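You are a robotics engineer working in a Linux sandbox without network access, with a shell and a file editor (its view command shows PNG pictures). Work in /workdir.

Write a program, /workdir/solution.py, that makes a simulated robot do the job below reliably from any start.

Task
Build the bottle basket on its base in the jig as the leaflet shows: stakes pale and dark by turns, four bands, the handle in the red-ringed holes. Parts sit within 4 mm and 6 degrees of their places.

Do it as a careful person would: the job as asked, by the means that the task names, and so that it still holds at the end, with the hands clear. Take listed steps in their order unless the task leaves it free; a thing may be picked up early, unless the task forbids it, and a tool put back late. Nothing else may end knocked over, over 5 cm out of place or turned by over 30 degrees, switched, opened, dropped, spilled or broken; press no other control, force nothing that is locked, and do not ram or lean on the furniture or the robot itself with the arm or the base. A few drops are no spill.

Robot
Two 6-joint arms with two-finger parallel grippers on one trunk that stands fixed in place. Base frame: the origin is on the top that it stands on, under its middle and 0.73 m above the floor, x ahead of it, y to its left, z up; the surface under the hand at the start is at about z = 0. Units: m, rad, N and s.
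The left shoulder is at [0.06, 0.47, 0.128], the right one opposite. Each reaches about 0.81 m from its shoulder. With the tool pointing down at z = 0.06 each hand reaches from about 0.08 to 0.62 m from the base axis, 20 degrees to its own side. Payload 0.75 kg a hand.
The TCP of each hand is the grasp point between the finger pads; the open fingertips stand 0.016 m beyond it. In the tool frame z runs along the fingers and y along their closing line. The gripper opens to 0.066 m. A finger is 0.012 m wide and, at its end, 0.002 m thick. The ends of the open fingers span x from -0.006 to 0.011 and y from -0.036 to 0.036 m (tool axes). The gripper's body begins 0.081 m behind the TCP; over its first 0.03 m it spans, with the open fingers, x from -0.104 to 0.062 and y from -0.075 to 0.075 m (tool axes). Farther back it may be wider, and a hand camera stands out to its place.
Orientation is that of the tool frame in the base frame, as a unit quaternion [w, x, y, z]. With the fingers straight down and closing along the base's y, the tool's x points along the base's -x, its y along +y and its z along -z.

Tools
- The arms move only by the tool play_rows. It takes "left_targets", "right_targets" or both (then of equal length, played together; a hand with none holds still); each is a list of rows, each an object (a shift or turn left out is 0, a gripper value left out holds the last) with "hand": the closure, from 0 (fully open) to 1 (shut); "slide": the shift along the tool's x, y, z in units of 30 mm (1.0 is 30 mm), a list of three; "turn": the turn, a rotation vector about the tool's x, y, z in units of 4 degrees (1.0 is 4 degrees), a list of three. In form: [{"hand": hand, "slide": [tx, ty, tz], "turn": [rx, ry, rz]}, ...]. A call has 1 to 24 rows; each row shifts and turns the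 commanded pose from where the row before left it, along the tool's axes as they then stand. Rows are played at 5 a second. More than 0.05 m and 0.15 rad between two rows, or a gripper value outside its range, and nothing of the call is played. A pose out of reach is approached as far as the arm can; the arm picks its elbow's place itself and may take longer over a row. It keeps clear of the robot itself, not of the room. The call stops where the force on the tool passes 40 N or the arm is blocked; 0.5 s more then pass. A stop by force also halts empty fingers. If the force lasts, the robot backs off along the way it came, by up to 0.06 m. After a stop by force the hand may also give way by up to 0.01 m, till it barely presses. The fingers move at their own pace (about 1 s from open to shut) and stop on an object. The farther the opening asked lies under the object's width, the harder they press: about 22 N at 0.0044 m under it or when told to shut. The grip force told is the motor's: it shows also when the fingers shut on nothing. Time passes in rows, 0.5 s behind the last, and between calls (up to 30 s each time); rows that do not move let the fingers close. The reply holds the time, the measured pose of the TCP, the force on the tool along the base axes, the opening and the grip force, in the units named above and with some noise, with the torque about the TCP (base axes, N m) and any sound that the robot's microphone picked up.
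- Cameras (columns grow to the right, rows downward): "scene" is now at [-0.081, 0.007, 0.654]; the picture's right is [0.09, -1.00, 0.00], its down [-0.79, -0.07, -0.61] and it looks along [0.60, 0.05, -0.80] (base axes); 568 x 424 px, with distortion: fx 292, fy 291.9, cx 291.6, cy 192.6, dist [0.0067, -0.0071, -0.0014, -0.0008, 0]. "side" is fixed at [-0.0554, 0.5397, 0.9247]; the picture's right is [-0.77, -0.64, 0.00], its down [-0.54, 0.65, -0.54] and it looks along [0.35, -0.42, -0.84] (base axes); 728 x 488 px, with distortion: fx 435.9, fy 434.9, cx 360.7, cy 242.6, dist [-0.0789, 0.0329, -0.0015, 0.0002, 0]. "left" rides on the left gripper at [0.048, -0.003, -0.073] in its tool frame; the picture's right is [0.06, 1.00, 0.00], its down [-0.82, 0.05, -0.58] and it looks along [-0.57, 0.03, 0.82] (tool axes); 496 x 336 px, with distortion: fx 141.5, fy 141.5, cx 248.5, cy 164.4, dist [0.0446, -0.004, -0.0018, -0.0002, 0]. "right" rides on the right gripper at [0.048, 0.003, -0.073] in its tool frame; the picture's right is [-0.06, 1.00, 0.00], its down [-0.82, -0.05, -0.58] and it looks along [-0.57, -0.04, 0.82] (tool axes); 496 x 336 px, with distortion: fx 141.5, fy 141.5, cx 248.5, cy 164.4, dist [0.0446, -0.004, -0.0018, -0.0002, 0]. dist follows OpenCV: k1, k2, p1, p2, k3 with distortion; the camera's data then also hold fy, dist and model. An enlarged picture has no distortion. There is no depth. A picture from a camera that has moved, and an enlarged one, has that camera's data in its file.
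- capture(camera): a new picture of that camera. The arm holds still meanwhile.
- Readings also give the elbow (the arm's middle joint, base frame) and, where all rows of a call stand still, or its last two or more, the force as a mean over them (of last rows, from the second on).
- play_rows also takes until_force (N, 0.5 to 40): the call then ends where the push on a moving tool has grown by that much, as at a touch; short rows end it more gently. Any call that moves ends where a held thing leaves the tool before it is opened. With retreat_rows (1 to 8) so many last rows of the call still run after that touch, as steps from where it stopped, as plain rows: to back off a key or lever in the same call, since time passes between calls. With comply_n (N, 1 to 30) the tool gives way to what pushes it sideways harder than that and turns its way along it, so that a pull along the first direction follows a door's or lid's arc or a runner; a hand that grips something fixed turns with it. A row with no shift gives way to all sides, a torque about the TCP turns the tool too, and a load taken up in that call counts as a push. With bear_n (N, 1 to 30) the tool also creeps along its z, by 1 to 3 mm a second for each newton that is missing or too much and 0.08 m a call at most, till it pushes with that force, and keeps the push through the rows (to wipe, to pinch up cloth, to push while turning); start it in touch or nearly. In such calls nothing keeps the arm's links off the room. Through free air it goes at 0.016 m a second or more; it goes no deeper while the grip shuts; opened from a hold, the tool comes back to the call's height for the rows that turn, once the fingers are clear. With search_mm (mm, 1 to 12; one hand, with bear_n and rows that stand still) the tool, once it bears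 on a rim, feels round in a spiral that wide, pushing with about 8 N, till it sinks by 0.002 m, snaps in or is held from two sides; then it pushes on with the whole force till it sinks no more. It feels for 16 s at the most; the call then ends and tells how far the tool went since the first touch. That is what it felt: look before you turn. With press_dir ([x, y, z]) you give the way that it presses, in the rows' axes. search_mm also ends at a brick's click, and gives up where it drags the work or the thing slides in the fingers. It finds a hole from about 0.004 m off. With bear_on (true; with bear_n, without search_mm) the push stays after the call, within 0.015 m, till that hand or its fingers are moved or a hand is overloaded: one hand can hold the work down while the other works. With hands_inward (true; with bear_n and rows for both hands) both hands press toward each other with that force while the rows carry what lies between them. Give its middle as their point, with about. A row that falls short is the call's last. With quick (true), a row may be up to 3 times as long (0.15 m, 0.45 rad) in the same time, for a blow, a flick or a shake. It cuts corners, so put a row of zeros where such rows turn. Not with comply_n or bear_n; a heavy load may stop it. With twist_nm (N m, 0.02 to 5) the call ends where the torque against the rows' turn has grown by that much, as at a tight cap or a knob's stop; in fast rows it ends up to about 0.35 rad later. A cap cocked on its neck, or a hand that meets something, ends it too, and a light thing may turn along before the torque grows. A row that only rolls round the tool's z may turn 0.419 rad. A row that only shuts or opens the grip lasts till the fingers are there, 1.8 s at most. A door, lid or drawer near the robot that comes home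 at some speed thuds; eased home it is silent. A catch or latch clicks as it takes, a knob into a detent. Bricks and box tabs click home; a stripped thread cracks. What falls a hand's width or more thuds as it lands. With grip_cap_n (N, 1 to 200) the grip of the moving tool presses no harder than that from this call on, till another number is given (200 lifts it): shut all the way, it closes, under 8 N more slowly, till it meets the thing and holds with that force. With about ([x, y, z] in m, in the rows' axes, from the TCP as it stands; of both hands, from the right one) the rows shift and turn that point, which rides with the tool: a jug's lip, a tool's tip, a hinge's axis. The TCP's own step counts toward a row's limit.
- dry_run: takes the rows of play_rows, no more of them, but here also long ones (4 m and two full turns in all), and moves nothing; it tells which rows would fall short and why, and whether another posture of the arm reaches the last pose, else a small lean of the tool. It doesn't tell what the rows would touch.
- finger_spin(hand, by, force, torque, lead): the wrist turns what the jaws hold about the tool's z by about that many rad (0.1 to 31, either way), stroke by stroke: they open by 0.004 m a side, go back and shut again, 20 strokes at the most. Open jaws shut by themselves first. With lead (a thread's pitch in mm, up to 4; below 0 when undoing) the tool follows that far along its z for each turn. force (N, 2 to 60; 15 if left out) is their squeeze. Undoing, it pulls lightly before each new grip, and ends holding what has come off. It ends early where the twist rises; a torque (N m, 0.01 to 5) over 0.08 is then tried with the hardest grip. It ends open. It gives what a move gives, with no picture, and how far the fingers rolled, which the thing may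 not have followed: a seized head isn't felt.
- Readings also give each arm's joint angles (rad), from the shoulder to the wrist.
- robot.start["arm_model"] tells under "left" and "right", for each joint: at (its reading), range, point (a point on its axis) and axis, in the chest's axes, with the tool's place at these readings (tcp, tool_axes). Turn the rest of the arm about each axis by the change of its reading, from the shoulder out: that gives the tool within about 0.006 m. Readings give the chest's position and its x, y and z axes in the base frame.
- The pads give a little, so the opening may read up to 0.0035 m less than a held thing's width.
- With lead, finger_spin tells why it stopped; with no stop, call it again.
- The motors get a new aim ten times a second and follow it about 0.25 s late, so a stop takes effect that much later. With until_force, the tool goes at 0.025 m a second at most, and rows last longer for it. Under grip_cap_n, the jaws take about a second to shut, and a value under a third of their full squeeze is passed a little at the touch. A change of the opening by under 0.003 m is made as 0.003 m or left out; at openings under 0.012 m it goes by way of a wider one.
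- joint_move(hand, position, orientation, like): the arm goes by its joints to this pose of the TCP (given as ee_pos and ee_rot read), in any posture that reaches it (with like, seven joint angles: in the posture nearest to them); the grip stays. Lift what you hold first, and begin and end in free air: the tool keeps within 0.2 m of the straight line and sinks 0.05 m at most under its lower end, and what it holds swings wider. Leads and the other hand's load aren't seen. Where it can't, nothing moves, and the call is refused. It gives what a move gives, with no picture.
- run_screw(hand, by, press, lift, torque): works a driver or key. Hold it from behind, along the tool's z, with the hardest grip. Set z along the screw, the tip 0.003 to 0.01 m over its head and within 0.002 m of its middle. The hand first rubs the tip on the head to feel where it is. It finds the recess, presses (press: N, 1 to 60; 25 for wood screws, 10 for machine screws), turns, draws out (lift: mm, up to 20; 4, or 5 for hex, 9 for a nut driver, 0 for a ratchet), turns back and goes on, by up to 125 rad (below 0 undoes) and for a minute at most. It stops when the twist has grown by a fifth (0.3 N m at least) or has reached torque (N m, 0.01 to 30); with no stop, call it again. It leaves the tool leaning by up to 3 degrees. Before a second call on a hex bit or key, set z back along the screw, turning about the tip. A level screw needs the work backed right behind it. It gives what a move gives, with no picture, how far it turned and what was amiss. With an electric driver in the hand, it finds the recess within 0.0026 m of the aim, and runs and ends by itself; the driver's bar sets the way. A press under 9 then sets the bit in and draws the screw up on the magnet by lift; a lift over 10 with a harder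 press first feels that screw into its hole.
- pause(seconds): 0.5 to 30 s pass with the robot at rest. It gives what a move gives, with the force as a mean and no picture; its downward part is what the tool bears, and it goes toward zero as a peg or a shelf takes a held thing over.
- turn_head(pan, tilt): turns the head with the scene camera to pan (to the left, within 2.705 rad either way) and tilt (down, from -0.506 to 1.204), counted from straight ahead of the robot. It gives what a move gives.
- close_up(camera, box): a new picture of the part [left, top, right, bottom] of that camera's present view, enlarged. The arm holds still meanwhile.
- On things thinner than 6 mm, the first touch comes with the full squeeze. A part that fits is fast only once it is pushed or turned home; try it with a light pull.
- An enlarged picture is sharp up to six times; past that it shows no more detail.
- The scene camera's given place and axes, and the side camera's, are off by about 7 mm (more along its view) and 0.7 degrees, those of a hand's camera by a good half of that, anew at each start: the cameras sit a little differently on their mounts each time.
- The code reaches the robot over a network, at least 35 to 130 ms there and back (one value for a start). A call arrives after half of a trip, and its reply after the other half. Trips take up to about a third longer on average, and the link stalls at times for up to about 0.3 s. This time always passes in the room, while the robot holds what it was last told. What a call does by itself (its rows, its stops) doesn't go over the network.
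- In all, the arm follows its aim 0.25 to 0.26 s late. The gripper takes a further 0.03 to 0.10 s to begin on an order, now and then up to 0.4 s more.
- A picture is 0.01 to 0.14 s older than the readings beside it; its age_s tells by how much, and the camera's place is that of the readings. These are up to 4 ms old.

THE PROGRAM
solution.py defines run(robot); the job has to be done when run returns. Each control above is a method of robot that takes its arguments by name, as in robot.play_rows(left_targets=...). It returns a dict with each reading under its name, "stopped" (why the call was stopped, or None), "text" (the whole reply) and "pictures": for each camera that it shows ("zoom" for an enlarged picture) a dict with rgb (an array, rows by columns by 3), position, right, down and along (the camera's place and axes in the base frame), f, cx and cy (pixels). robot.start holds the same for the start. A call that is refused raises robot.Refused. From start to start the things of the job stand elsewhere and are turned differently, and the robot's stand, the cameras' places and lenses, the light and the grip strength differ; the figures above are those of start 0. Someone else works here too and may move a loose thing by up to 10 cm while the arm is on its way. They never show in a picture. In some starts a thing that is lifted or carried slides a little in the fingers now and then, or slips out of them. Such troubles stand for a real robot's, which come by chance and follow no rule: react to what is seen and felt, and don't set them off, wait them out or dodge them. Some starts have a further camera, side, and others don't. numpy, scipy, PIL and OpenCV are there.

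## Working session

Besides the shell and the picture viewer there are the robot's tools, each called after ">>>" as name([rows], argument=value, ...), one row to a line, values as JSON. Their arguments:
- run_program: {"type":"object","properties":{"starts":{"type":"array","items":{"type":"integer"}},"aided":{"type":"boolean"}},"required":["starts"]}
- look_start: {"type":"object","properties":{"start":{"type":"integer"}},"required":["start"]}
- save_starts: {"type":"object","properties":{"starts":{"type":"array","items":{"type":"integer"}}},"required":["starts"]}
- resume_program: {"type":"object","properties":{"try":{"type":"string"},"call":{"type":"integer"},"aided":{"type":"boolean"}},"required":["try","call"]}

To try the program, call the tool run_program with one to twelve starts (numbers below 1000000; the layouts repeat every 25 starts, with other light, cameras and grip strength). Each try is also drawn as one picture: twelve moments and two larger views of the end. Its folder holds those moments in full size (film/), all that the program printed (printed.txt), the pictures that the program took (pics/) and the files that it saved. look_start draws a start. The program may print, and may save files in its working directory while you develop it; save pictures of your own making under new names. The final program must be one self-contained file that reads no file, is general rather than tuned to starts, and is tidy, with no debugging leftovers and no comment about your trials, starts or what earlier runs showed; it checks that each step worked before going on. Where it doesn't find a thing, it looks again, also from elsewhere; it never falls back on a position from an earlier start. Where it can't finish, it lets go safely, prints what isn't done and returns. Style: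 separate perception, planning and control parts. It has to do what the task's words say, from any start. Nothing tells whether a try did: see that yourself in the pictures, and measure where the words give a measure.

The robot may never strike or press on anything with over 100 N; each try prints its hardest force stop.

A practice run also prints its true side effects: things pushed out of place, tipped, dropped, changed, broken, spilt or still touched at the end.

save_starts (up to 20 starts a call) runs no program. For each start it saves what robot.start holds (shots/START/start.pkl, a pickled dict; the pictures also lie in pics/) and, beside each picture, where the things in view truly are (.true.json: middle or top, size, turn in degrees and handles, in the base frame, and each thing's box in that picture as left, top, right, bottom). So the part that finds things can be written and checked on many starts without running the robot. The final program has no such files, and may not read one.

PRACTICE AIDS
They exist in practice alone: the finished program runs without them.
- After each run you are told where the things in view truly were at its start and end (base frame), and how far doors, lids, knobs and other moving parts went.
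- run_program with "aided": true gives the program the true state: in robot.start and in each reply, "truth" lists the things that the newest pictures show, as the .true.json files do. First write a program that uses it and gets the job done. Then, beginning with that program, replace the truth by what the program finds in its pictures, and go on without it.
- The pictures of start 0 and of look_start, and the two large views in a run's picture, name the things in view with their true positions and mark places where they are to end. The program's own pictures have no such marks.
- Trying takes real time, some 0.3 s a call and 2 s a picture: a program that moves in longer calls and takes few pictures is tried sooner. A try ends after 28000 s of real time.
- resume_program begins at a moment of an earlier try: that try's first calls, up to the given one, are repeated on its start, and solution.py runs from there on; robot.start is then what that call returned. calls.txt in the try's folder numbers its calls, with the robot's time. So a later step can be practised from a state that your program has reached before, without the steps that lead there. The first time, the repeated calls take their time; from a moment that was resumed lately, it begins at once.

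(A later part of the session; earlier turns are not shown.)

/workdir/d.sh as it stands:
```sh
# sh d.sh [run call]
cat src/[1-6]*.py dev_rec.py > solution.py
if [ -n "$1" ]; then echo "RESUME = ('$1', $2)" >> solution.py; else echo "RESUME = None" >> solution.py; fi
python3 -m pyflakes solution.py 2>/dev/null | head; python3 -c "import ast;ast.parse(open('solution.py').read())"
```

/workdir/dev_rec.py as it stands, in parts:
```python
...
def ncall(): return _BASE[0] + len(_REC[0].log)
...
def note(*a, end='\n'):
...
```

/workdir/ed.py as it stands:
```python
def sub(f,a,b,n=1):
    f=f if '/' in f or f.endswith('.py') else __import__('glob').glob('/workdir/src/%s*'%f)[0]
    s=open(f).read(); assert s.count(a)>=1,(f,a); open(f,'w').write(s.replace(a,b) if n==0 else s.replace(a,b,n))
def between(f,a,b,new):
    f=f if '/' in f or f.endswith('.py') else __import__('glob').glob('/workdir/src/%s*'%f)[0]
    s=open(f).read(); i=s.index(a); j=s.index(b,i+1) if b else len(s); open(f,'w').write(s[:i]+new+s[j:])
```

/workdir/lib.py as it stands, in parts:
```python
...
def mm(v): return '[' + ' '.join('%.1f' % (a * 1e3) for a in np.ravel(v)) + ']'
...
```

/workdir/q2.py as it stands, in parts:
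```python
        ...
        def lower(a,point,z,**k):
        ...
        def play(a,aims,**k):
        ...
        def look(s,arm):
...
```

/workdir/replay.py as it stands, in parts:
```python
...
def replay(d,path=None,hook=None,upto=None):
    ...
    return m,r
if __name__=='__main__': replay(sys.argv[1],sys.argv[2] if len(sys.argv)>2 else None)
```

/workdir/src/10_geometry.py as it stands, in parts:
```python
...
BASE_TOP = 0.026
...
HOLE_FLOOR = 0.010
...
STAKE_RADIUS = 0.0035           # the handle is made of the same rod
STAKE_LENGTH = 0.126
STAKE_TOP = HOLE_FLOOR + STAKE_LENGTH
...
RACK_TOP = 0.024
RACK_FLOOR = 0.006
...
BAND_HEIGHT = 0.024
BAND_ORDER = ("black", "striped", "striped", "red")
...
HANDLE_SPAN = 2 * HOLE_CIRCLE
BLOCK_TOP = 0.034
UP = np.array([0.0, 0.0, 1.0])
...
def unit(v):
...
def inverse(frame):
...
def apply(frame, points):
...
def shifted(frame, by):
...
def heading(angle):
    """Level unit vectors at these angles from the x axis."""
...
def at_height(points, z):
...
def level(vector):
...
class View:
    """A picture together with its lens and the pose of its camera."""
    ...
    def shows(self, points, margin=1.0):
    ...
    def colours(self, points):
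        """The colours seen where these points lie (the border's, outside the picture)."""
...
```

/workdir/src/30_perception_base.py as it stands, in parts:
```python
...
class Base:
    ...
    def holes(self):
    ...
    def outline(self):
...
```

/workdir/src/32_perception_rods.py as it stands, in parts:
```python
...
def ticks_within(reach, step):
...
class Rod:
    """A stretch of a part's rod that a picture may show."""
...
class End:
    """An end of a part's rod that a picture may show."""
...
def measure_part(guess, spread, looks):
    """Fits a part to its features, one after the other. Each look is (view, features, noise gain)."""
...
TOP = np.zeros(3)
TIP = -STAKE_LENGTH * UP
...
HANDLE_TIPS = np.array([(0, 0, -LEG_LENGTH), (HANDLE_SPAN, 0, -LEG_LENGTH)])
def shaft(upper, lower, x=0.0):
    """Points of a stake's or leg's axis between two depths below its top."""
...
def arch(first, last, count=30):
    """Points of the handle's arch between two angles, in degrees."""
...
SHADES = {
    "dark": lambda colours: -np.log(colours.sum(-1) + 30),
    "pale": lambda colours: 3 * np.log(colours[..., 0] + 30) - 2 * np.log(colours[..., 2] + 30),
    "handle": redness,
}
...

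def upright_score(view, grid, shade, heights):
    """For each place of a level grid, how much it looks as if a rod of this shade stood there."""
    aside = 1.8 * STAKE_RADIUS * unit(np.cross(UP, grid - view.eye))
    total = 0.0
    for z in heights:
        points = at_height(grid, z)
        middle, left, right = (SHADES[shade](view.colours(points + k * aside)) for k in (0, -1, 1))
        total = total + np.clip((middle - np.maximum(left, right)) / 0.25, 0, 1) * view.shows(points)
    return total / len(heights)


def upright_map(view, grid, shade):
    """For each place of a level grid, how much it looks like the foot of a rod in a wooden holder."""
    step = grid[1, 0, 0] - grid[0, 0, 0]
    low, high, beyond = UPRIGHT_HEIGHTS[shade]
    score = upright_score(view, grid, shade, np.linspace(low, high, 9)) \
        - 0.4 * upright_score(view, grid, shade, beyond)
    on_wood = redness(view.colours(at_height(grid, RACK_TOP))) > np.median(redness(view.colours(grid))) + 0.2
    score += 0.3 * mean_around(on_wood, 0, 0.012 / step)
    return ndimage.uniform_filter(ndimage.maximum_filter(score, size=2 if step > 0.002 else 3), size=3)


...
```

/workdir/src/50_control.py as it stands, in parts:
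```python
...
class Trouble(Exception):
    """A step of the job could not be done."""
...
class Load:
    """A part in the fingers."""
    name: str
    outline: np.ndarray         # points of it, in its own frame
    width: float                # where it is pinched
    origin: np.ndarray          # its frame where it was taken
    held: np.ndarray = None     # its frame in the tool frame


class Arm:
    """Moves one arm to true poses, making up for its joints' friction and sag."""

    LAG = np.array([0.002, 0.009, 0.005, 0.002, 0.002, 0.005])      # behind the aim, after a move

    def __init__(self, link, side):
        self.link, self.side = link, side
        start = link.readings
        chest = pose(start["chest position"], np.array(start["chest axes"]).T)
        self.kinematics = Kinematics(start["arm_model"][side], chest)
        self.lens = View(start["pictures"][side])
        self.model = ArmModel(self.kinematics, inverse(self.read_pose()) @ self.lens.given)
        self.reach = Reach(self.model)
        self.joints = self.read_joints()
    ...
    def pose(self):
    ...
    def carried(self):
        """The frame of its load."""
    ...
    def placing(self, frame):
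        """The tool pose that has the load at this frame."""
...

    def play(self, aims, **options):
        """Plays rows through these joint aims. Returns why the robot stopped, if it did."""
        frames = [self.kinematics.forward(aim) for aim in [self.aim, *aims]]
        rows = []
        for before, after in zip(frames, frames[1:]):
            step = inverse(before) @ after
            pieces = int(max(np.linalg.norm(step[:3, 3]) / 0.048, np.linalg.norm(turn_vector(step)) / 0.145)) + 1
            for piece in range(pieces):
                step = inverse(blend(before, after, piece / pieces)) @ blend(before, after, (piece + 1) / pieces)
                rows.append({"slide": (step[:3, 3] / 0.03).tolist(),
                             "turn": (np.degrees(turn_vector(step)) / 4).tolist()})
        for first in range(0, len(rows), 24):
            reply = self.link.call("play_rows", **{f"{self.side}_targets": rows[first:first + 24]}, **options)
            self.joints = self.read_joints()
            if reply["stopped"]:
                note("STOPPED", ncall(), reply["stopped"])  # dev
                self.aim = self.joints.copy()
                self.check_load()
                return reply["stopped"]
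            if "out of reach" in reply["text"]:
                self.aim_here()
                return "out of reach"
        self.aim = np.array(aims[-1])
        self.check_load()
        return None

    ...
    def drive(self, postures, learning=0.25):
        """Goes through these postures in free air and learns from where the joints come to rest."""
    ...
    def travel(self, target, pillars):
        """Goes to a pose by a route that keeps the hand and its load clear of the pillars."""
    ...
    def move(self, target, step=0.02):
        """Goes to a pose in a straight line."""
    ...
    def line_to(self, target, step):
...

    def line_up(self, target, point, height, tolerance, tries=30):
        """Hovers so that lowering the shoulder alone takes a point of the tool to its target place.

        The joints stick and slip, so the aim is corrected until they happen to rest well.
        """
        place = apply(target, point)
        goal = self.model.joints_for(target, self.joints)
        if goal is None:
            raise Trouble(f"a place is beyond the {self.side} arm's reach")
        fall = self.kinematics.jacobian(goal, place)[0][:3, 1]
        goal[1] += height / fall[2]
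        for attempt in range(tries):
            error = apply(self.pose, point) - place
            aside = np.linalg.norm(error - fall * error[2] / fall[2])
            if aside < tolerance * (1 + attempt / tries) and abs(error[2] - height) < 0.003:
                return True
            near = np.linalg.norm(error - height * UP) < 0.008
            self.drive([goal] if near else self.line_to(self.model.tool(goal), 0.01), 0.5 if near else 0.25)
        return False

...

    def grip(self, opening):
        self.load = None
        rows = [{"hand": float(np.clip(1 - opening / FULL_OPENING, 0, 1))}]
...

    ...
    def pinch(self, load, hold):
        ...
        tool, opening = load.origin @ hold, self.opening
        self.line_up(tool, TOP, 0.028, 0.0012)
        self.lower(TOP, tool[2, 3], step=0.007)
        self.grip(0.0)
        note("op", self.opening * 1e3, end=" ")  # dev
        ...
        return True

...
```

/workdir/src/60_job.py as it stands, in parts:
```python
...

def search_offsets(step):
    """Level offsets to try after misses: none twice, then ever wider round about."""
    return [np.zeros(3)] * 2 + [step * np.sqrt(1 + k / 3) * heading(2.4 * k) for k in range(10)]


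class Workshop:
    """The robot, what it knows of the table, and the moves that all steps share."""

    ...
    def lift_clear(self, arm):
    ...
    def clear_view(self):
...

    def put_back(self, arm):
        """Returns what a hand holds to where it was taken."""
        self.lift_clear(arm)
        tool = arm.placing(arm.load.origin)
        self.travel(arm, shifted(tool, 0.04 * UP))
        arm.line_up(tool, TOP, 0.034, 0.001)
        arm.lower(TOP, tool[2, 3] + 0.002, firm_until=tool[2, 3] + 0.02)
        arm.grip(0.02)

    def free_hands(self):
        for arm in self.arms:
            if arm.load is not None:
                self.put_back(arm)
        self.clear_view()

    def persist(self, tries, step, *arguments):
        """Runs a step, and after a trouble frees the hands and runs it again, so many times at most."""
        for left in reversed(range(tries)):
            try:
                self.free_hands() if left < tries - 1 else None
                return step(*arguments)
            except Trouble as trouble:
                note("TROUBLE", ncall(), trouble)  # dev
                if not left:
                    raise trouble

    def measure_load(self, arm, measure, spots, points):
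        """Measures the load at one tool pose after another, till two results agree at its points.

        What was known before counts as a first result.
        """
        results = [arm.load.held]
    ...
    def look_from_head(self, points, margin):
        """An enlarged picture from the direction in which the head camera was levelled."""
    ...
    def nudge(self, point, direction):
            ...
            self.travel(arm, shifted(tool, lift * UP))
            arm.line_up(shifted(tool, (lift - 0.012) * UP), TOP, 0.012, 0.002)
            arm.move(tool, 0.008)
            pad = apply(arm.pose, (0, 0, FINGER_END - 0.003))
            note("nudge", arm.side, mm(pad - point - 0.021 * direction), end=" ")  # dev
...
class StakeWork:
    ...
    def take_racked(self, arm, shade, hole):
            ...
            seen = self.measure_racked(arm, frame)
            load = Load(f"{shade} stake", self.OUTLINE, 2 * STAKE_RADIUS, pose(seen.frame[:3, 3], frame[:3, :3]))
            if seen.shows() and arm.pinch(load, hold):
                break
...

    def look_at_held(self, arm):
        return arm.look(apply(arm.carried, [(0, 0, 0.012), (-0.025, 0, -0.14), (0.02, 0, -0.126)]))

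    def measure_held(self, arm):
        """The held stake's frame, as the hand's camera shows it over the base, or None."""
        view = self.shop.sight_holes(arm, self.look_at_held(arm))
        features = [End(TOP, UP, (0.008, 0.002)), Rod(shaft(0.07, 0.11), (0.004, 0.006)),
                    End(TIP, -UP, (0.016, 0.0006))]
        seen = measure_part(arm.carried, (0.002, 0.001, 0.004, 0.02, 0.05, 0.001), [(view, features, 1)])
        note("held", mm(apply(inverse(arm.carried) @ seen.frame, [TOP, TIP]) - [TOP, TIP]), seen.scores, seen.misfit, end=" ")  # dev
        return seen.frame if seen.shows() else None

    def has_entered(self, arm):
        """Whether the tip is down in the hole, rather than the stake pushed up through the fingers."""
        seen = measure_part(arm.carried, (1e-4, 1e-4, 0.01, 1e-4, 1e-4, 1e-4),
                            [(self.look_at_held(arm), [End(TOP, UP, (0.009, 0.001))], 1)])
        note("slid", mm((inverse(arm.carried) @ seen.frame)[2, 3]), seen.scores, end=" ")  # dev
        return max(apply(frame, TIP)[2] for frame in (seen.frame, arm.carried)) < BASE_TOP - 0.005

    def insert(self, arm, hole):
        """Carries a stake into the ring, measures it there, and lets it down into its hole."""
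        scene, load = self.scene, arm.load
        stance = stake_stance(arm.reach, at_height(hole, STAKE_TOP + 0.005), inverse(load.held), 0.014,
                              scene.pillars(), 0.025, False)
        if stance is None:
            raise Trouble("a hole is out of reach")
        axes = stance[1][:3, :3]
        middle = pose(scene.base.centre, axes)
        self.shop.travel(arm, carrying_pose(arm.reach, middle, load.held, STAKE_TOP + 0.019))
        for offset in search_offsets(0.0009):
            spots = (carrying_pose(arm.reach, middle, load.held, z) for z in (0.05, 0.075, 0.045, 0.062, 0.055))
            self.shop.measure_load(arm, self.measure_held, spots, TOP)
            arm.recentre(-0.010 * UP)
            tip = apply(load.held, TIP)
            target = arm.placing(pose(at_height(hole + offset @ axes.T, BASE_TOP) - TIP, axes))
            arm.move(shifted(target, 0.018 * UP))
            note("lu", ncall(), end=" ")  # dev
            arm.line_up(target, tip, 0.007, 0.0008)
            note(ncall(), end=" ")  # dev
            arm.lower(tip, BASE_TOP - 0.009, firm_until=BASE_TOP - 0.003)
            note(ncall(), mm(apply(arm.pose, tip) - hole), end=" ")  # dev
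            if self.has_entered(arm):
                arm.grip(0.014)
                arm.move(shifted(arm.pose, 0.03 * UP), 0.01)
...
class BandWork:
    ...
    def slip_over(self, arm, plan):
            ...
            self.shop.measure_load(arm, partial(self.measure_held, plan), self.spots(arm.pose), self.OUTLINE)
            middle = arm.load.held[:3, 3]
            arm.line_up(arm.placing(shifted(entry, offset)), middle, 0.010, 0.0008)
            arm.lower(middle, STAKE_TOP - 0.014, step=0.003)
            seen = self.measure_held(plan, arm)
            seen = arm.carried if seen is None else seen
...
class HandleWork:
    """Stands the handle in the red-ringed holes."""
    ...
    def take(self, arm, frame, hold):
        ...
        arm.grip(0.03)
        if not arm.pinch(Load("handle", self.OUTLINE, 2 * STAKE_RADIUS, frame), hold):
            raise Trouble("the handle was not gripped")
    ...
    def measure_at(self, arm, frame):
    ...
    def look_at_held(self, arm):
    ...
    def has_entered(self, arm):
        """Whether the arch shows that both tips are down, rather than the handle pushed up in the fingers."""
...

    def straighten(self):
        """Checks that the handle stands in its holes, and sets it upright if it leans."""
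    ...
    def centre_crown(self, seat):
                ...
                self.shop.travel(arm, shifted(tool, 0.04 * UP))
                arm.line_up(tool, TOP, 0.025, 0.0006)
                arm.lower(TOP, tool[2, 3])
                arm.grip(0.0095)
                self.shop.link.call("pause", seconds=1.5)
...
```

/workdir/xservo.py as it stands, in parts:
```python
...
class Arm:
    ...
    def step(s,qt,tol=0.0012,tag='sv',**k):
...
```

```bash
cd /workdir && cat > e1.py <<'E'
from ed import *
sub('50','''      # behind the aim, after a move
''','''      # behind the aim, after a move
    LEARNING = np.array([0.7, 0.5, 0.5, 0.25, 0.3, 0.25])           # share of an error that is made up for
''')
between('50','    def line_up(self','    def grip(self','''    def descend(self, target, heights, free=True):
        """Steps down to these heights over a pose. On such stairs the joints slide evenly.

        Where something may be in the way, the errors are not made up for, so that the push stays light.
        """
        for height in heights:
            self.drive(self.line_to(shifted(target, height * UP), 0.003), self.LEARNING if free else 0.0)

    def line_up(self, target, points, tolerance, tries=10):
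        """Comes down to a pose, again and again till these points of the tool are over their places."""
        for attempt in range(tries):
            self.move(shifted(target, 0.016 * UP))
            self.descend(target, (0.012, 0.008, 0.004, 0.0))
            aside = level(apply(self.pose, points) - apply(target, points))
            if np.linalg.norm(aside, axis=-1).max() < tolerance * (1 + attempt / tries):
                return

    def pass_edge(self, target, points, tolerance=0.001):
        """Takes points of the load down past an edge, with which they are level at the target pose.

        Tells whether the hand could go on.
        """
        self.line_up(shifted(target, 0.004 * UP), points, tolerance)
        note("lu", ncall(), mm(((apply(self.pose, points) - apply(target, points)) @ self.carried[:3, :3])), end=" ")  # dev
        self.descend(target, (-0.0015, -0.0055), free=False)
        note(mm(((apply(self.pose, points) - apply(target, points)) @ self.carried[:3, :3])), end=" ")  # dev
        if (apply(self.pose, points) - apply(target, points))[..., 2].max() > -0.002:
            return False
        self.descend(target, (-0.009,), free=False)
        return True

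''')
sub('50','''        self.line_up(tool, TOP, 0.028, 0.0012)
        self.lower(TOP, tool[2, 3], step=0.007)
''','''        self.move(shifted(tool, 0.03 * UP))
        self.descend(tool, (0.022, 0.015, 0.009, 0.004, 0.0))
''')
sub('50','''    origin: np.ndarray          # its frame where it was taken
''','''    origin: np.ndarray          # its frame where it was taken
    depth: float = 0.0          # how deep it stood in a holder there
''')
sub('50','''    def play(self, aims, **options):''','''    def play(self, aims):''')
sub('50','''rows[first:first + 24]}, **options)''','''rows[first:first + 24]})''')

between('60','def search_offsets','class Workshop','''def search_offsets(step):
    """Level offsets to try after misses: none at first, then ever wider round about."""
    return [np.zeros(3)] * 3 + [step * np.sqrt(1 + k / 3) * heading(2.4 * k) for k in range(10)]


''')
between('60','    def put_back','    def measure_load','''    def put_back(self, arm):
        """Returns what a hand holds to where it was taken."""
        load = arm.load
        tool = arm.placing(load.origin)
        edge = shifted(tool, load.depth * UP)
        feet = apply(load.held, load.outline[load.outline[:, 2] < load.outline[:, 2].min() + 0.001])
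        self.lift_clear(arm)
        self.travel(arm, shifted(edge, 0.02 * UP))
        if load.depth:
            any(arm.pass_edge(shifted(edge, offset), feet) for offset in search_offsets(0.001))
        arm.descend(tool, (0.008, 0.002), free=False)
        arm.grip(0.02)

    def free_hands(self):
        for arm in self.arms:
            if arm.load is not None:
                self.put_back(arm)
        self.clear_view()

    def persist(self, tries, step, *arguments):
        """Runs a step. After a trouble it frees the hands and runs it again, so many times at most."""
        for _ in range(tries - 1):
            try:
                return step(*arguments)
            except Trouble as trouble:
                print(f"Trying again, because {trouble}.")
                note("TROUBLE", ncall(), trouble)  # dev
                self.free_hands()
        return step(*arguments)

''')
sub('60','''            arm.line_up(shifted(tool, (lift - 0.012) * UP), TOP, 0.012, 0.002)
            arm.move(tool, 0.008)
''','''            arm.descend(tool, np.linspace(lift, 0, 7)[1:])
''')
sub('60','''pose(seen.frame[:3, 3], frame[:3, :3]))
            if seen''','''pose(seen.frame[:3, 3], frame[:3, :3]),
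                        RACK_TOP - RACK_FLOOR)
            if seen''')
between('60','''    def has_entered(self, arm):
        """Whether the tip''','    def insert(self, arm, hole)','''    def has_entered(self, arm):
        """Whether the tip is down in the hole, rather than the stake pushed up through the fingers."""
        seen = measure_part(arm.carried, (1e-4, 1e-4, 0.01, 1e-4, 1e-4, 1e-4),
                            [(self.look_at_held(arm), [End(TOP, UP, (0.009, 0.001))], 1)])
        note("slid", mm((inverse(arm.carried) @ seen.frame)[2, 3]), seen.scores, end=" ")  # dev
        return max(apply(frame, TIP)[2] for frame in (seen.frame, arm.carried)) < BASE_TOP - 0.004

''')
between('60','''            tip = apply(load.held, TIP)
            target''','''                arm.grip(0.014)''','''            target = arm.placing(pose(at_height(hole + offset @ axes.T, BASE_TOP) - TIP, axes))
            if arm.pass_edge(target, apply(load.held, TIP)) and self.has_entered(arm):
''')
sub('60','''            middle = arm.load.held[:3, 3]
            arm.line_up(arm.placing(shifted(entry, offset)), middle, 0.010, 0.0008)
            arm.lower(middle, STAKE_TOP - 0.014, step=0.003)
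''','''            target = arm.placing(shifted(entry, offset))
            arm.line_up(shifted(target, 0.007 * UP), arm.load.held[:3, 3], 0.001)
            arm.descend(target, (0.002, -0.003, -0.008, -0.014), free=False)
''')
sub('60','''Load("handle", self.OUTLINE, 2 * STAKE_RADIUS, frame)''','''Load("handle", self.OUTLINE, 2 * STAKE_RADIUS, frame, BLOCK_TOP - RACK_FLOOR)''')
between('60','''    def look_at_held(self, arm):
        return self.shop.look_from_head''','    def straighten','''    def look_at_held(self, arm):
        return self.shop.look_from_head(apply(arm.carried, self.OUTLINE), 0.03)

    def measure_held(self, arm):
        """The held handle's frame, as the head's and the hand's camera show it, or None."""
        far = self.look_at_held(arm)
        near = arm.look(apply(arm.carried, [(-0.02, 0, 0), (0.136, 0, -0.06), *(1.1 * HANDLE_TIPS)]))
        by_head = [*self.FAR_ARCH, Rod(shaft(0, 0.1, HANDLE_SPAN), (0.004, 0.005))]
        by_hand = [Rod(shaft(0.022, 0.123), (0.003, 0.005)), Rod(shaft(0.08, 0.123, HANDLE_SPAN), (0.005, 0.005)),
                   *[End(tip, -UP, (0.005, 0.0006)) for tip in HANDLE_TIPS]]
        guess = search_held_handle([far, near], arm.carried, arm.pose[:3, 1])
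        seen = measure_part(guess, (0.0015, 0.0015, 0.002, 0.03, 0.04, 0.03), [(far, by_head, 5), (near, by_hand, 1)])
        note("held", mm(apply(inverse(arm.carried) @ seen.frame, [TOP, *HANDLE_TIPS]) - [TOP, *HANDLE_TIPS]), seen.scores, seen.misfit, end=" ")  # dev
        return seen.frame if seen.shows([0, 3, 4, 6]) else None

    def insert(self, arm, seat):
        """Lets the legs down inside the bands and into their holes."""
        ledges = BASE_TOP + BAND_HEIGHT * np.arange(len(BAND_ORDER), -1, -1)
        above = shifted(seat, (STAKE_LENGTH + 0.012) * UP)
        self.shop.travel(arm, arm.placing(above))
        for offset in search_offsets(0.001):
            self.measure_at(arm, above)
            if all(self.pass_ledge(arm, shifted(seat, offset), z) for z in ledges):
                arm.descend(arm.placing(seat), (0.004, 0.001))
                return
            note("MISS\\n    ", end="")  # dev
            arm.move(arm.placing(above), 0.008)
        raise Trouble("the handle does not go into its holes")

    def pass_ledge(self, arm, seat, z):
        """Takes the tips down past a band's upper rim or the base's top. Tells whether both got by."""
        note("\\n    ledge", end=" ")  # dev
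        target = arm.placing(shifted(seat, (z - HOLE_FLOOR) * UP))
        tips = apply(arm.load.held, HANDLE_TIPS)
        if not any(arm.pass_edge(target, tips, 0.0011 if z == BASE_TOP else 0.0015) for _ in range(2)):
            return False
        seen = measure_part(arm.carried, (0.001, 0.001, 0.004, 0.003, 0.04, 0.003),
                            [(self.look_at_held(arm), self.FAR_ARCH, 5)])
        note("seen", mm(apply(seen.frame, HANDLE_TIPS)[:, 2] - z), seen.scores, end=" ")  # dev
        return seen.shows() and apply(seen.frame, HANDLE_TIPS)[:, 2].max() < z - 0.003

''')
sub('60','''                arm.line_up(tool, TOP, 0.025, 0.0006)
                arm.lower(TOP, tool[2, 3])
''','''                arm.line_up(tool, TOP, 0.0006)
''')
sub('32','''def upright_score(view''','''def ridge_score(view, points, along, shade):
    """From 0 to 1, how much these points look like the middle of a rod that runs along these ways."""
    aside = 1.8 * STAKE_RADIUS * unit(np.cross(along, points - view.eye))
    middle, left, right = (SHADES[shade](view.colours(points + k * aside)) for k in (0, -1, 1))
    return np.clip((middle - np.maximum(left, right)) / 0.25, 0, 1) * view.shows(points)


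def search_held_handle(views, guess, closing):
    """The handle's frame, roughly. It may have slid in the fingers and turned about their closing line."""
    line = np.vstack([arch(60, 180, 16), shaft(0.005, 0.13, HANDLE_SPAN)[::2]])
    tries = np.array(list(itertools.product(ticks_within(0.4, 0.015), ticks_within(0.15, 0.025),
                                            ticks_within(0.015, 0.003))))
    tilts = Rotation.from_rotvec(np.outer(tries[:, 0], closing @ guess[:3, :3]))
    turns = (tilts * Rotation.from_rotvec(np.outer(tries[:, 1], UP))).as_matrix()
    points = apply(guess, (line + tries[:, 2, None, None] * UP) @ turns.transpose(0, 2, 1))
    score = sum(ridge_score(view, points, np.gradient(points, axis=1), "handle").mean(1) for view in views)
    best = (score - 0.1 * np.linalg.norm(tries / np.abs(tries).max(0), axis=1)).argmax()
    return guess @ pose(rotation=turns[best]) @ pose(tries[best, 2] * UP)


def upright_score(view''')
between('32','''    aside = 1.8 * STAKE_RADIUS * unit(np.cross(UP, grid - view.eye))''','''

def upright_map''','''    return sum(ridge_score(view, at_height(grid, z), UP, shade) for z in heights) / len(heights)
''')
E
python3 e1.py && sh d.sh && cat > q8.py <<'E'
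import sys,io,contextlib
from replay import *
def one(d):
    out=[]
    def hook(m,r):
        om=m.measure_part; cur={}
        def mp(g,s,looks):
            if cur and len(looks)==2: out.append(dict(call=len(r.log),guess=g,closing=cur['arm'].pose[:3,1],views=[(l[0].picture,l[0].frame) for l in looks]))
            return om(g,s,looks)
        m.measure_part=mp
        oh=m.HandleWork.measure_held
        def mh(s,arm): cur['arm']=arm; return oh(s,arm)
        m.HandleWork.measure_held=mh
    with contextlib.redirect_stdout(io.StringIO()): replay(d,hook=hook)
    pickle.dump(out,open('v/hh_%s.pkl'%d.split('/')[-1],'wb')); return len(out)
if __name__=='__main__':
    from multiprocessing import Pool
    print(Pool(2).map(one,sys.argv[1:]))
E
export OMP_NUM_THREADS=1; time python3 q8.py runs/021_start{7,10,2,9}
cat > q9.py <<'E'
from lib import *
FAR = [Rod(arch(110, 175), (0.008, 0.008)), Rod(arch(60, 110), (0.005, 0.005))]
for f in sorted(glob.glob('v/hh_*.pkl')):
    for d in pickle.load(open(f,'rb')):
        far,near=[View(*v) for v in d['views']]; t=time.time(); g=search_held_handle([far,near],d['guess'],d['closing']); t=time.time()-t
        by_head = [*FAR, Rod(shaft(0, 0.1, HANDLE_SPAN), (0.004, 0.005))]
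        by_hand = [Rod(shaft(0.022, 0.123), (0.003, 0.005)), Rod(shaft(0.08, 0.123, HANDLE_SPAN), (0.005, 0.005)),*[End(tip, -UP, (0.005, 0.0006)) for tip in HANDLE_TIPS]]
        s=measure_part(g, (0.0015, 0.0015, 0.002, 0.03, 0.04, 0.03), [(far, by_head, 5), (near, by_hand, 1)])
        print(f[10:-4],d['call'],'%.1f'%t,mm(apply(inverse(d['guess'])@g,HANDLE_TIPS[1])-HANDLE_TIPS[1]),mm(apply(inverse(d['guess'])@s.frame,HANDLE_TIPS)-HANDLE_TIPS),s.scores.round(2),'%.1f'%s.misfit)
E
python3 q9.py
```

```text
[9, 13, 7, 3]
tart10 967 0.2 [-1.7 1.2 -1.4] [-1.4 2.5 -0.4 -1.4 1.5 0.0] [0.56 0.64 0.61 0.73 0.76 0.63 0.77] 2.0
tart10 970 0.1 [-1.7 1.2 -1.4] [-1.4 2.4 -0.5 -1.4 1.5 -0.1] [0.56 0.64 0.6  0.73 0.74 0.63 0.75] 2.5
tart10 974 0.1 [-1.7 1.1 -1.4] [-0.8 0.8 1.4 -0.8 0.5 0.6] [0.56 0.62 0.64 0.7  0.76 0.58 0.76] 1.9
tart10 977 0.2 [-1.7 1.1 -1.4] [-1.1 0.8 1.9 -1.1 0.4 0.9] [0.56 0.61 0.64 0.68 0.75 0.57 0.78] 1.4
tart10 1057 0.2 [-0.0 0.0 0.0] [2.8 -0.9 0.1 2.8 -1.4 3.1] [0.56 0.64 0.65 0.65 0.76 0.54 0.8 ] 1.9
tart10 1060 0.2 [-0.0 0.0 0.0] [2.6 -1.0 0.4 2.6 -1.4 3.1] [0.58 0.64 0.65 0.66 0.75 0.56 0.79] 1.1
tart10 1116 0.1 [3.3 -5.1 3.0] [6.4 -3.4 0.8 6.2 -7.7 6.7] [0.56 0.67 0.61 0.68 0.74 0.56 0.75] 1.9
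tart10 1119 0.1 [3.3 -5.1 3.0] [6.7 -3.5 0.4 6.5 -7.8 6.4] [0.57 0.62 0.63 0.67 0.75 0.59 0.74] 1.5
tart10 1180 0.2 [3.9 -20.5 1.9] [4.5 -4.7 -0.3 2.9 -23.1 4.9] [0.56 0.69 0.64 0.67 0.59 0.57 0.76] 2.1
tart10 1183 0.1 [3.9 -20.5 1.9] [4.7 -4.8 -0.8 3.1 -23.2 4.3] [0.56 0.6  0.64 0.72 0.6  0.59 0.73] 1.8
tart10 1186 0.2 [3.8 -20.4 4.9] [4.1 -4.5 -0.3 2.5 -23.1 4.7] [0.58 0.69 0.65 0.67 0.61 0.56 0.75] 1.6
tart10 1189 0.1 [3.9 -20.5 1.9] [4.2 -4.7 -0.2 2.6 -23.3 4.5] [0.57 0.6  0.68 0.7  0.59 0.55 0.78] 1.9
tart10 1192 0.1 [3.8 -20.4 4.9] [4.2 -4.6 -0.2 2.6 -23.4 4.6] [0.58 0.68 0.65 0.68 0.59 0.56 0.76] 1.5
tart2 768 0.2 [-3.4 2.3 -2.8] [-1.2 3.6 -0.7 -1.3 1.4 0.6] [0.55 0.61 0.64 0.72 0.68 0.39 0.7 ] 4.3
tart2 771 0.2 [-5.1 3.5 -4.2] [-1.1 3.4 -1.0 -1.1 1.3 0.2] [0.56 0.61 0.63 0.69 0.68 0.35 0.65] 5.0
tart2 775 0.1 [-1.7 1.1 -1.4] [-2.9 1.4 2.2 -2.9 -0.5 0.6] [0.54 0.63 0.56 0.65 0.72 0.48 0.67] 2.6
tart2 778 0.2 [-1.7 1.1 -1.4] [-2.3 1.6 1.3 -2.4 -0.8 0.4] [0.54 0.59 0.57 0.65 0.69 0.52 0.69] 2.0
tart2 822 0.2 [1.7 -1.0 4.5] [-0.7 0.6 3.1 -0.7 -1.0 2.0] [0.51 0.63 0.56 0.66 0.71 0.48 0.68] 2.5
tart2 825 0.2 [-0.0 -2.9 0.0] [0.0 -0.1 1.0 0.0 -1.5 1.2] [0.55 0.6  0.57 0.67 0.71 0.49 0.72] 1.2
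tart2 898 0.2 [1.7 -1.0 1.5] [-0.1 0.1 0.5 -0.1 -1.5 0.4] [0.52 0.63 0.58 0.66 0.71 0.44 0.67] 1.6
tart7 873 0.2 [-1.7 1.2 -1.4] [-0.2 2.6 -0.8 -0.3 0.1 1.6] [0.56 0.64 0.62 0.71 0.75 0.7  0.81] 3.6
tart7 876 0.1 [-1.7 1.2 -1.4] [0.0 2.4 -1.6 -0.0 -0.1 0.9] [0.58 0.64 0.62 0.71 0.76 0.71 0.78] 4.3
tart7 880 0.1 [-6.9 -1.4 -2.7] [-4.8 1.4 4.1 -5.1 -4.0 -1.0] [0.62 0.67 0.76 0.71 0.77 0.41 0.78] 3.5
tart7 883 0.1 [-8.6 -0.3 -4.1] [-4.2 1.2 2.8 -4.4 -4.1 -1.7] [0.59 0.65 0.76 0.7  0.76 0.4  0.8 ] 4.6
tart7 960 0.1 [-3.0 -16.3 -1.6] [1.5 -1.9 2.6 -0.5 -23.1 5.8] [0.57 0.63 0.69 0.7  0.74 0.64 0.77] 3.4
tart7 963 0.1 [-4.7 -15.3 -0.1] [0.9 -1.5 3.9 -1.1 -22.9 6.6] [0.54 0.62 0.68 0.74 0.73 0.64 0.79] 3.1
tart7 966 0.1 [-4.7 -15.3 -0.1] [0.6 -1.4 4.7 -1.5 -23.0 6.8] [0.57 0.63 0.69 0.71 0.72 0.64 0.75] 3.2
tart7 969 0.1 [-4.7 -15.3 -0.1] [1.1 -1.9 3.1 -0.9 -23.3 6.0] [0.51 0.63 0.68 0.67 0.71 0.63 0.8 ] 3.1
tart7 972 0.2 [-4.7 -15.3 -0.1] [0.9 -1.7 3.7 -1.1 -23.3 6.3] [0.55 0.63 0.7  0.67 0.71 0.63 0.75] 3.0
tart9 637 0.2 [-1.7 1.2 -1.4] [-0.5 2.9 -0.8 -0.6 0.8 1.0] [0.58 0.64 0.65 0.69 0.69 0.59 0.7 ] 2.7
tart9 640 0.2 [-1.7 1.2 -1.4] [-0.7 2.9 -0.9 -0.7 0.7 0.5] [0.58 0.64 0.65 0.68 0.69 0.59 0.67] 2.3
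tart9 644 0.1 [-1.7 1.1 -1.4] [-0.8 0.3 1.3 -0.8 0.3 0.9] [0.56 0.65 0.73 0.66 0.69 0.43 0.64] 1.9
real	1m5.732s
user	2m5.095s
sys	0m3.719s
```

```bash
cd /workdir && python3 - <<'E'
from ed import *
sub('32','ticks_within(0.15, 0.025)','ticks_within(0.3, 0.025)')
E
sh d.sh
```

```text
(no output)
```

>>> run_program(starts=[7,8,10,2], aided=true)

```text
start 7: the program ran to its end; ended at 1229 s after 1149 calls; force stops 0; side effects: none; picture: runs/027_start7/film.png
truly, at the start (base frame, m): pale stake middle [0.4, 0.311, 0.069], turned -90.0 degrees; pale stake middle [0.44, 0.311, 0.069], turned -90.0 degrees; pale stake middle [0.4, 0.277, 0.069], turned -90.0 degrees; pale stake middle [0.44, 0.277, 0.069], turned -90.0 degrees; pale stake middle [0.4, 0.243, 0.069], turned -90.0 degrees; pale stake middle [0.441, 0.242, 0.069], turned -90.0 degrees; pale stake middle [0.399, 0.208, 0.069], turned -90.0 degrees; pale stake middle [0.44, 0.209, 0.069], turned -90.0 degrees; dark stake middle [0.4, -0.091, 0.069], turned -90.0 degrees; dark stake middle [0.44, -0.091, 0.069], turned -90.0 degrees; dark stake middle [0.4, -0.125, 0.069], turned -90.0 degrees; dark stake middle [0.44, -0.125, 0.069], turned -90.0 degrees; dark stake middle [0.4, -0.159, 0.069], turned -90.0 degrees; dark stake middle [0.44, -0.159, 0.069], turned -90.0 degrees; black woven band middle [0.176, -0.105, 0.012], turned -112.0 degrees; striped woven band middle [0.327, 0.553, 0.012], turned 58.0 degrees
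truly, at the end (base frame, m): pale stake middle [0.377, 0.006, 0.073], turned -103.0 degrees; pale stake middle [0.409, 0.082, 0.073], turned -129.0 degrees; pale stake middle [0.409, 0.038, 0.073], turned -102.0 degrees; pale stake middle [0.302, 0.038, 0.073], turned -149.0 degrees; pale stake middle [0.333, 0.007, 0.073], turned -81.0 degrees; pale stake middle [0.302, 0.083, 0.073], turned -90.0 degrees; pale stake middle [0.378, 0.111, 0.073], turned -97.0 degrees; pale stake middle [0.333, 0.114, 0.073], turned -107.0 degrees; dark stake middle [0.396, 0.019, 0.073], turned -84.0 degrees; dark stake middle [0.314, 0.019, 0.073], turned -73.0 degrees; dark stake middle [0.414, 0.06, 0.073], turned -109.0 degrees; dark stake middle [0.297, 0.06, 0.073], turned -70.0 degrees; dark stake middle [0.396, 0.099, 0.073], turned -48.0 degrees; dark stake middle [0.315, 0.102, 0.073], turned -69.0 degrees; black woven band middle [0.355, 0.059, 0.038], turned -176.0 degrees; striped woven band middle [0.355, 0.059, 0.086], turned 38.0 degrees
The basket is built.

MISS=17 nudge=2 AGAIN=7 crown=1 calls 1149

start 8: the program ran to its end; ended at 1016 s after 913 calls; force stops 0; side effects: none; picture: runs/027_start8/film.png
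truly, at the start (base frame, m): pale stake middle [0.4, 0.311, 0.069], turned -90.0 degrees; pale stake middle [0.44, 0.311, 0.069], turned -90.0 degrees; pale stake middle [0.4, 0.277, 0.069], turned -90.0 degrees; pale stake middle [0.44, 0.277, 0.069], turned -90.0 degrees; pale stake middle [0.4, 0.243, 0.069], turned -90.0 degrees; pale stake middle [0.441, 0.242, 0.069], turned -90.0 degrees; pale stake middle [0.399, 0.208, 0.069], turned -90.0 degrees; pale stake middle [0.44, 0.209, 0.069], turned -90.0 degrees; dark stake middle [0.4, -0.091, 0.069], turned -90.0 degrees; dark stake middle [0.44, -0.091, 0.069], turned -90.0 degrees; dark stake middle [0.4, -0.125, 0.069], turned -90.0 degrees; dark stake middle [0.44, -0.125, 0.069], turned -90.0 degrees; dark stake middle [0.4, -0.159, 0.069], turned -90.0 degrees; dark stake middle [0.44, -0.159, 0.069], turned -90.0 degrees; black woven band middle [0.234, -0.11, 0.012], turned -15.0 degrees; striped woven band middle [0.343, 0.432, 0.012], turned 43.0 degrees
truly, at the end (base frame, m): pale stake middle [0.377, 0.008, 0.073], turned -131.0 degrees; pale stake middle [0.409, 0.082, 0.073], turned -129.0 degrees; pale stake middle [0.409, 0.037, 0.073], turned -93.0 degrees; pale stake middle [0.301, 0.038, 0.073], turned -151.0 degrees; pale stake middle [0.333, 0.006, 0.073], turned -106.0 degrees; pale stake middle [0.302, 0.082, 0.073], turned -81.0 degrees; pale stake middle [0.374, 0.112, 0.073], turned -96.0 degrees; pale stake middle [0.333, 0.113, 0.073], turned -109.0 degrees; dark stake middle [0.395, 0.02, 0.073], turned -81.0 degrees; dark stake middle [0.314, 0.019, 0.073], turned -72.0 degrees; dark stake middle [0.413, 0.06, 0.073], turned -78.0 degrees; dark stake middle [0.297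, 0.06, 0.073], turned -69.0 degrees; dark stake middle [0.396, 0.101, 0.073], turned -42.0 degrees; dark stake middle [0.314, 0.101, 0.073], turned -66.0 degrees; black woven band middle [0.357, 0.059, 0.038], turned -71.0 degrees; striped woven band middle [0.356, 0.06, 0.086], turned 57.0 degrees
The basket is built.

MISS=7 AGAIN=7 nudge=4 crown=2 calls 913

start 10: the program ran to its end; ended at 1079 s after 1032 calls; force stops 0; side effects: sb bow is still touched; picture: runs/027_start10/film.png
truly, at the start (base frame, m): pale stake middle [0.4, 0.311, 0.069], turned -90.0 degrees; pale stake middle [0.44, 0.311, 0.069], turned -90.0 degrees; pale stake middle [0.4, 0.277, 0.069], turned -90.0 degrees; pale stake middle [0.44, 0.277, 0.069], turned -90.0 degrees; pale stake middle [0.4, 0.243, 0.069], turned -90.0 degrees; pale stake middle [0.441, 0.242, 0.069], turned -90.0 degrees; pale stake middle [0.399, 0.208, 0.069], turned -90.0 degrees; pale stake middle [0.44, 0.209, 0.069], turned -90.0 degrees; dark stake middle [0.4, -0.091, 0.069], turned -90.0 degrees; dark stake middle [0.44, -0.091, 0.069], turned -90.0 degrees; dark stake middle [0.4, -0.125, 0.069], turned -90.0 degrees; dark stake middle [0.44, -0.125, 0.069], turned -90.0 degrees; dark stake middle [0.4, -0.159, 0.069], turned -90.0 degrees; dark stake middle [0.44, -0.159, 0.069], turned -90.0 degrees; black woven band middle [0.211, -0.111, 0.012], turned -167.0 degrees; striped woven band middle [0.246, 0.444, 0.012], turned -147.0 degrees
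truly, at the end (base frame, m): pale stake middle [0.377, 0.007, 0.073], turned -133.0 degrees; pale stake middle [0.408, 0.082, 0.073], turned -130.0 degrees; pale stake middle [0.409, 0.038, 0.073], turned -94.0 degrees; pale stake middle [0.302, 0.037, 0.073], turned -143.0 degrees; pale stake middle [0.333, 0.006, 0.073], turned -106.0 degrees; pale stake middle [0.301, 0.082, 0.073], turned -91.0 degrees; pale stake middle [0.377, 0.113, 0.073], turned -95.0 degrees; pale stake middle [0.333, 0.113, 0.073], turned -101.0 degrees; dark stake middle [0.396, 0.019, 0.073], turned -81.0 degrees; dark stake middle [0.314, 0.019, 0.073], turned -72.0 degrees; dark stake middle [0.413, 0.06, 0.073], turned -107.0 degrees; dark stake middle [0.299, 0.06, 0.073], turned -69.0 degrees; dark stake middle [0.396, 0.101, 0.073], turned -43.0 degrees; dark stake middle [0.314, 0.101, 0.073], turned -66.0 degrees; black woven band middle [0.355, 0.058, 0.038], turned 134.0 degrees; striped woven band middle [0.356, 0.061, 0.086], turned -71.0 degrees
Stopped because the handle is not seen clearly in the fingers. Not done: handle, checking the handle.

MISS=22 nudge=2 AGAIN=9 calls 1032

start 2: the program ran to its end; ended at 1011 s after 935 calls; force stops 0; side effects: none; picture: runs/027_start2/film.png
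truly, at the start (base frame, m): pale stake middle [0.4, 0.211, 0.069], turned -90.0 degrees; pale stake middle [0.44, 0.211, 0.069], turned -90.0 degrees; pale stake middle [0.4, 0.177, 0.069], turned -90.0 degrees; pale stake middle [0.44, 0.177, 0.069], turned -90.0 degrees; pale stake middle [0.4, 0.143, 0.069], turned -90.0 degrees; pale stake middle [0.441, 0.142, 0.069], turned -90.0 degrees; pale stake middle [0.399, 0.108, 0.069], turned -90.0 degrees; pale stake middle [0.44, 0.109, 0.069], turned -90.0 degrees; dark stake middle [0.4, -0.191, 0.069], turned -90.0 degrees; dark stake middle [0.44, -0.191, 0.069], turned -90.0 degrees; dark stake middle [0.4, -0.225, 0.069], turned -90.0 degrees; dark stake middle [0.44, -0.225, 0.069], turned -90.0 degrees; dark stake middle [0.4, -0.259, 0.069], turned -90.0 degrees; dark stake middle [0.44, -0.259, 0.069], turned -90.0 degrees; black woven band middle [0.221, -0.248, 0.012], turned 139.0 degrees; striped woven band middle [0.255, 0.362, 0.012], turned -46.0 degrees
truly, at the end (base frame, m): pale stake middle [0.378, -0.093, 0.073], turned -74.0 degrees; pale stake middle [0.334, -0.093, 0.073], turned -78.0 degrees; pale stake middle [0.409, -0.062, 0.073], turned -112.0 degrees; pale stake middle [0.302, -0.062, 0.073], turned -128.0 degrees; pale stake middle [0.409, -0.017, 0.073], turned -100.0 degrees; pale stake middle [0.304, -0.018, 0.073], turned -78.0 degrees; pale stake middle [0.378, 0.014, 0.073], turned -99.0 degrees; pale stake middle [0.335, 0.012, 0.073], turned -106.0 degrees; dark stake middle [0.397, -0.081, 0.073], turned -86.0 degrees; dark stake middle [0.315, -0.081, 0.073], turned -77.0 degrees; dark stake middle [0.414, -0.04, 0.073], turned -105.0 degrees; dark stake middle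 [0.298, -0.04, 0.073], turned -68.0 degrees; dark stake middle [0.397, 0.001, 0.073], turned -50.0 degrees; dark stake middle [0.315, 0.001, 0.073], turned -72.0 degrees; black woven band middle [0.355, -0.041, 0.038], turned 58.0 degrees; striped woven band middle [0.354, -0.04, 0.086], turned 50.0 degrees
The basket is built.

MISS=5 nudge=5 AGAIN=6 crown=4 calls 935
```

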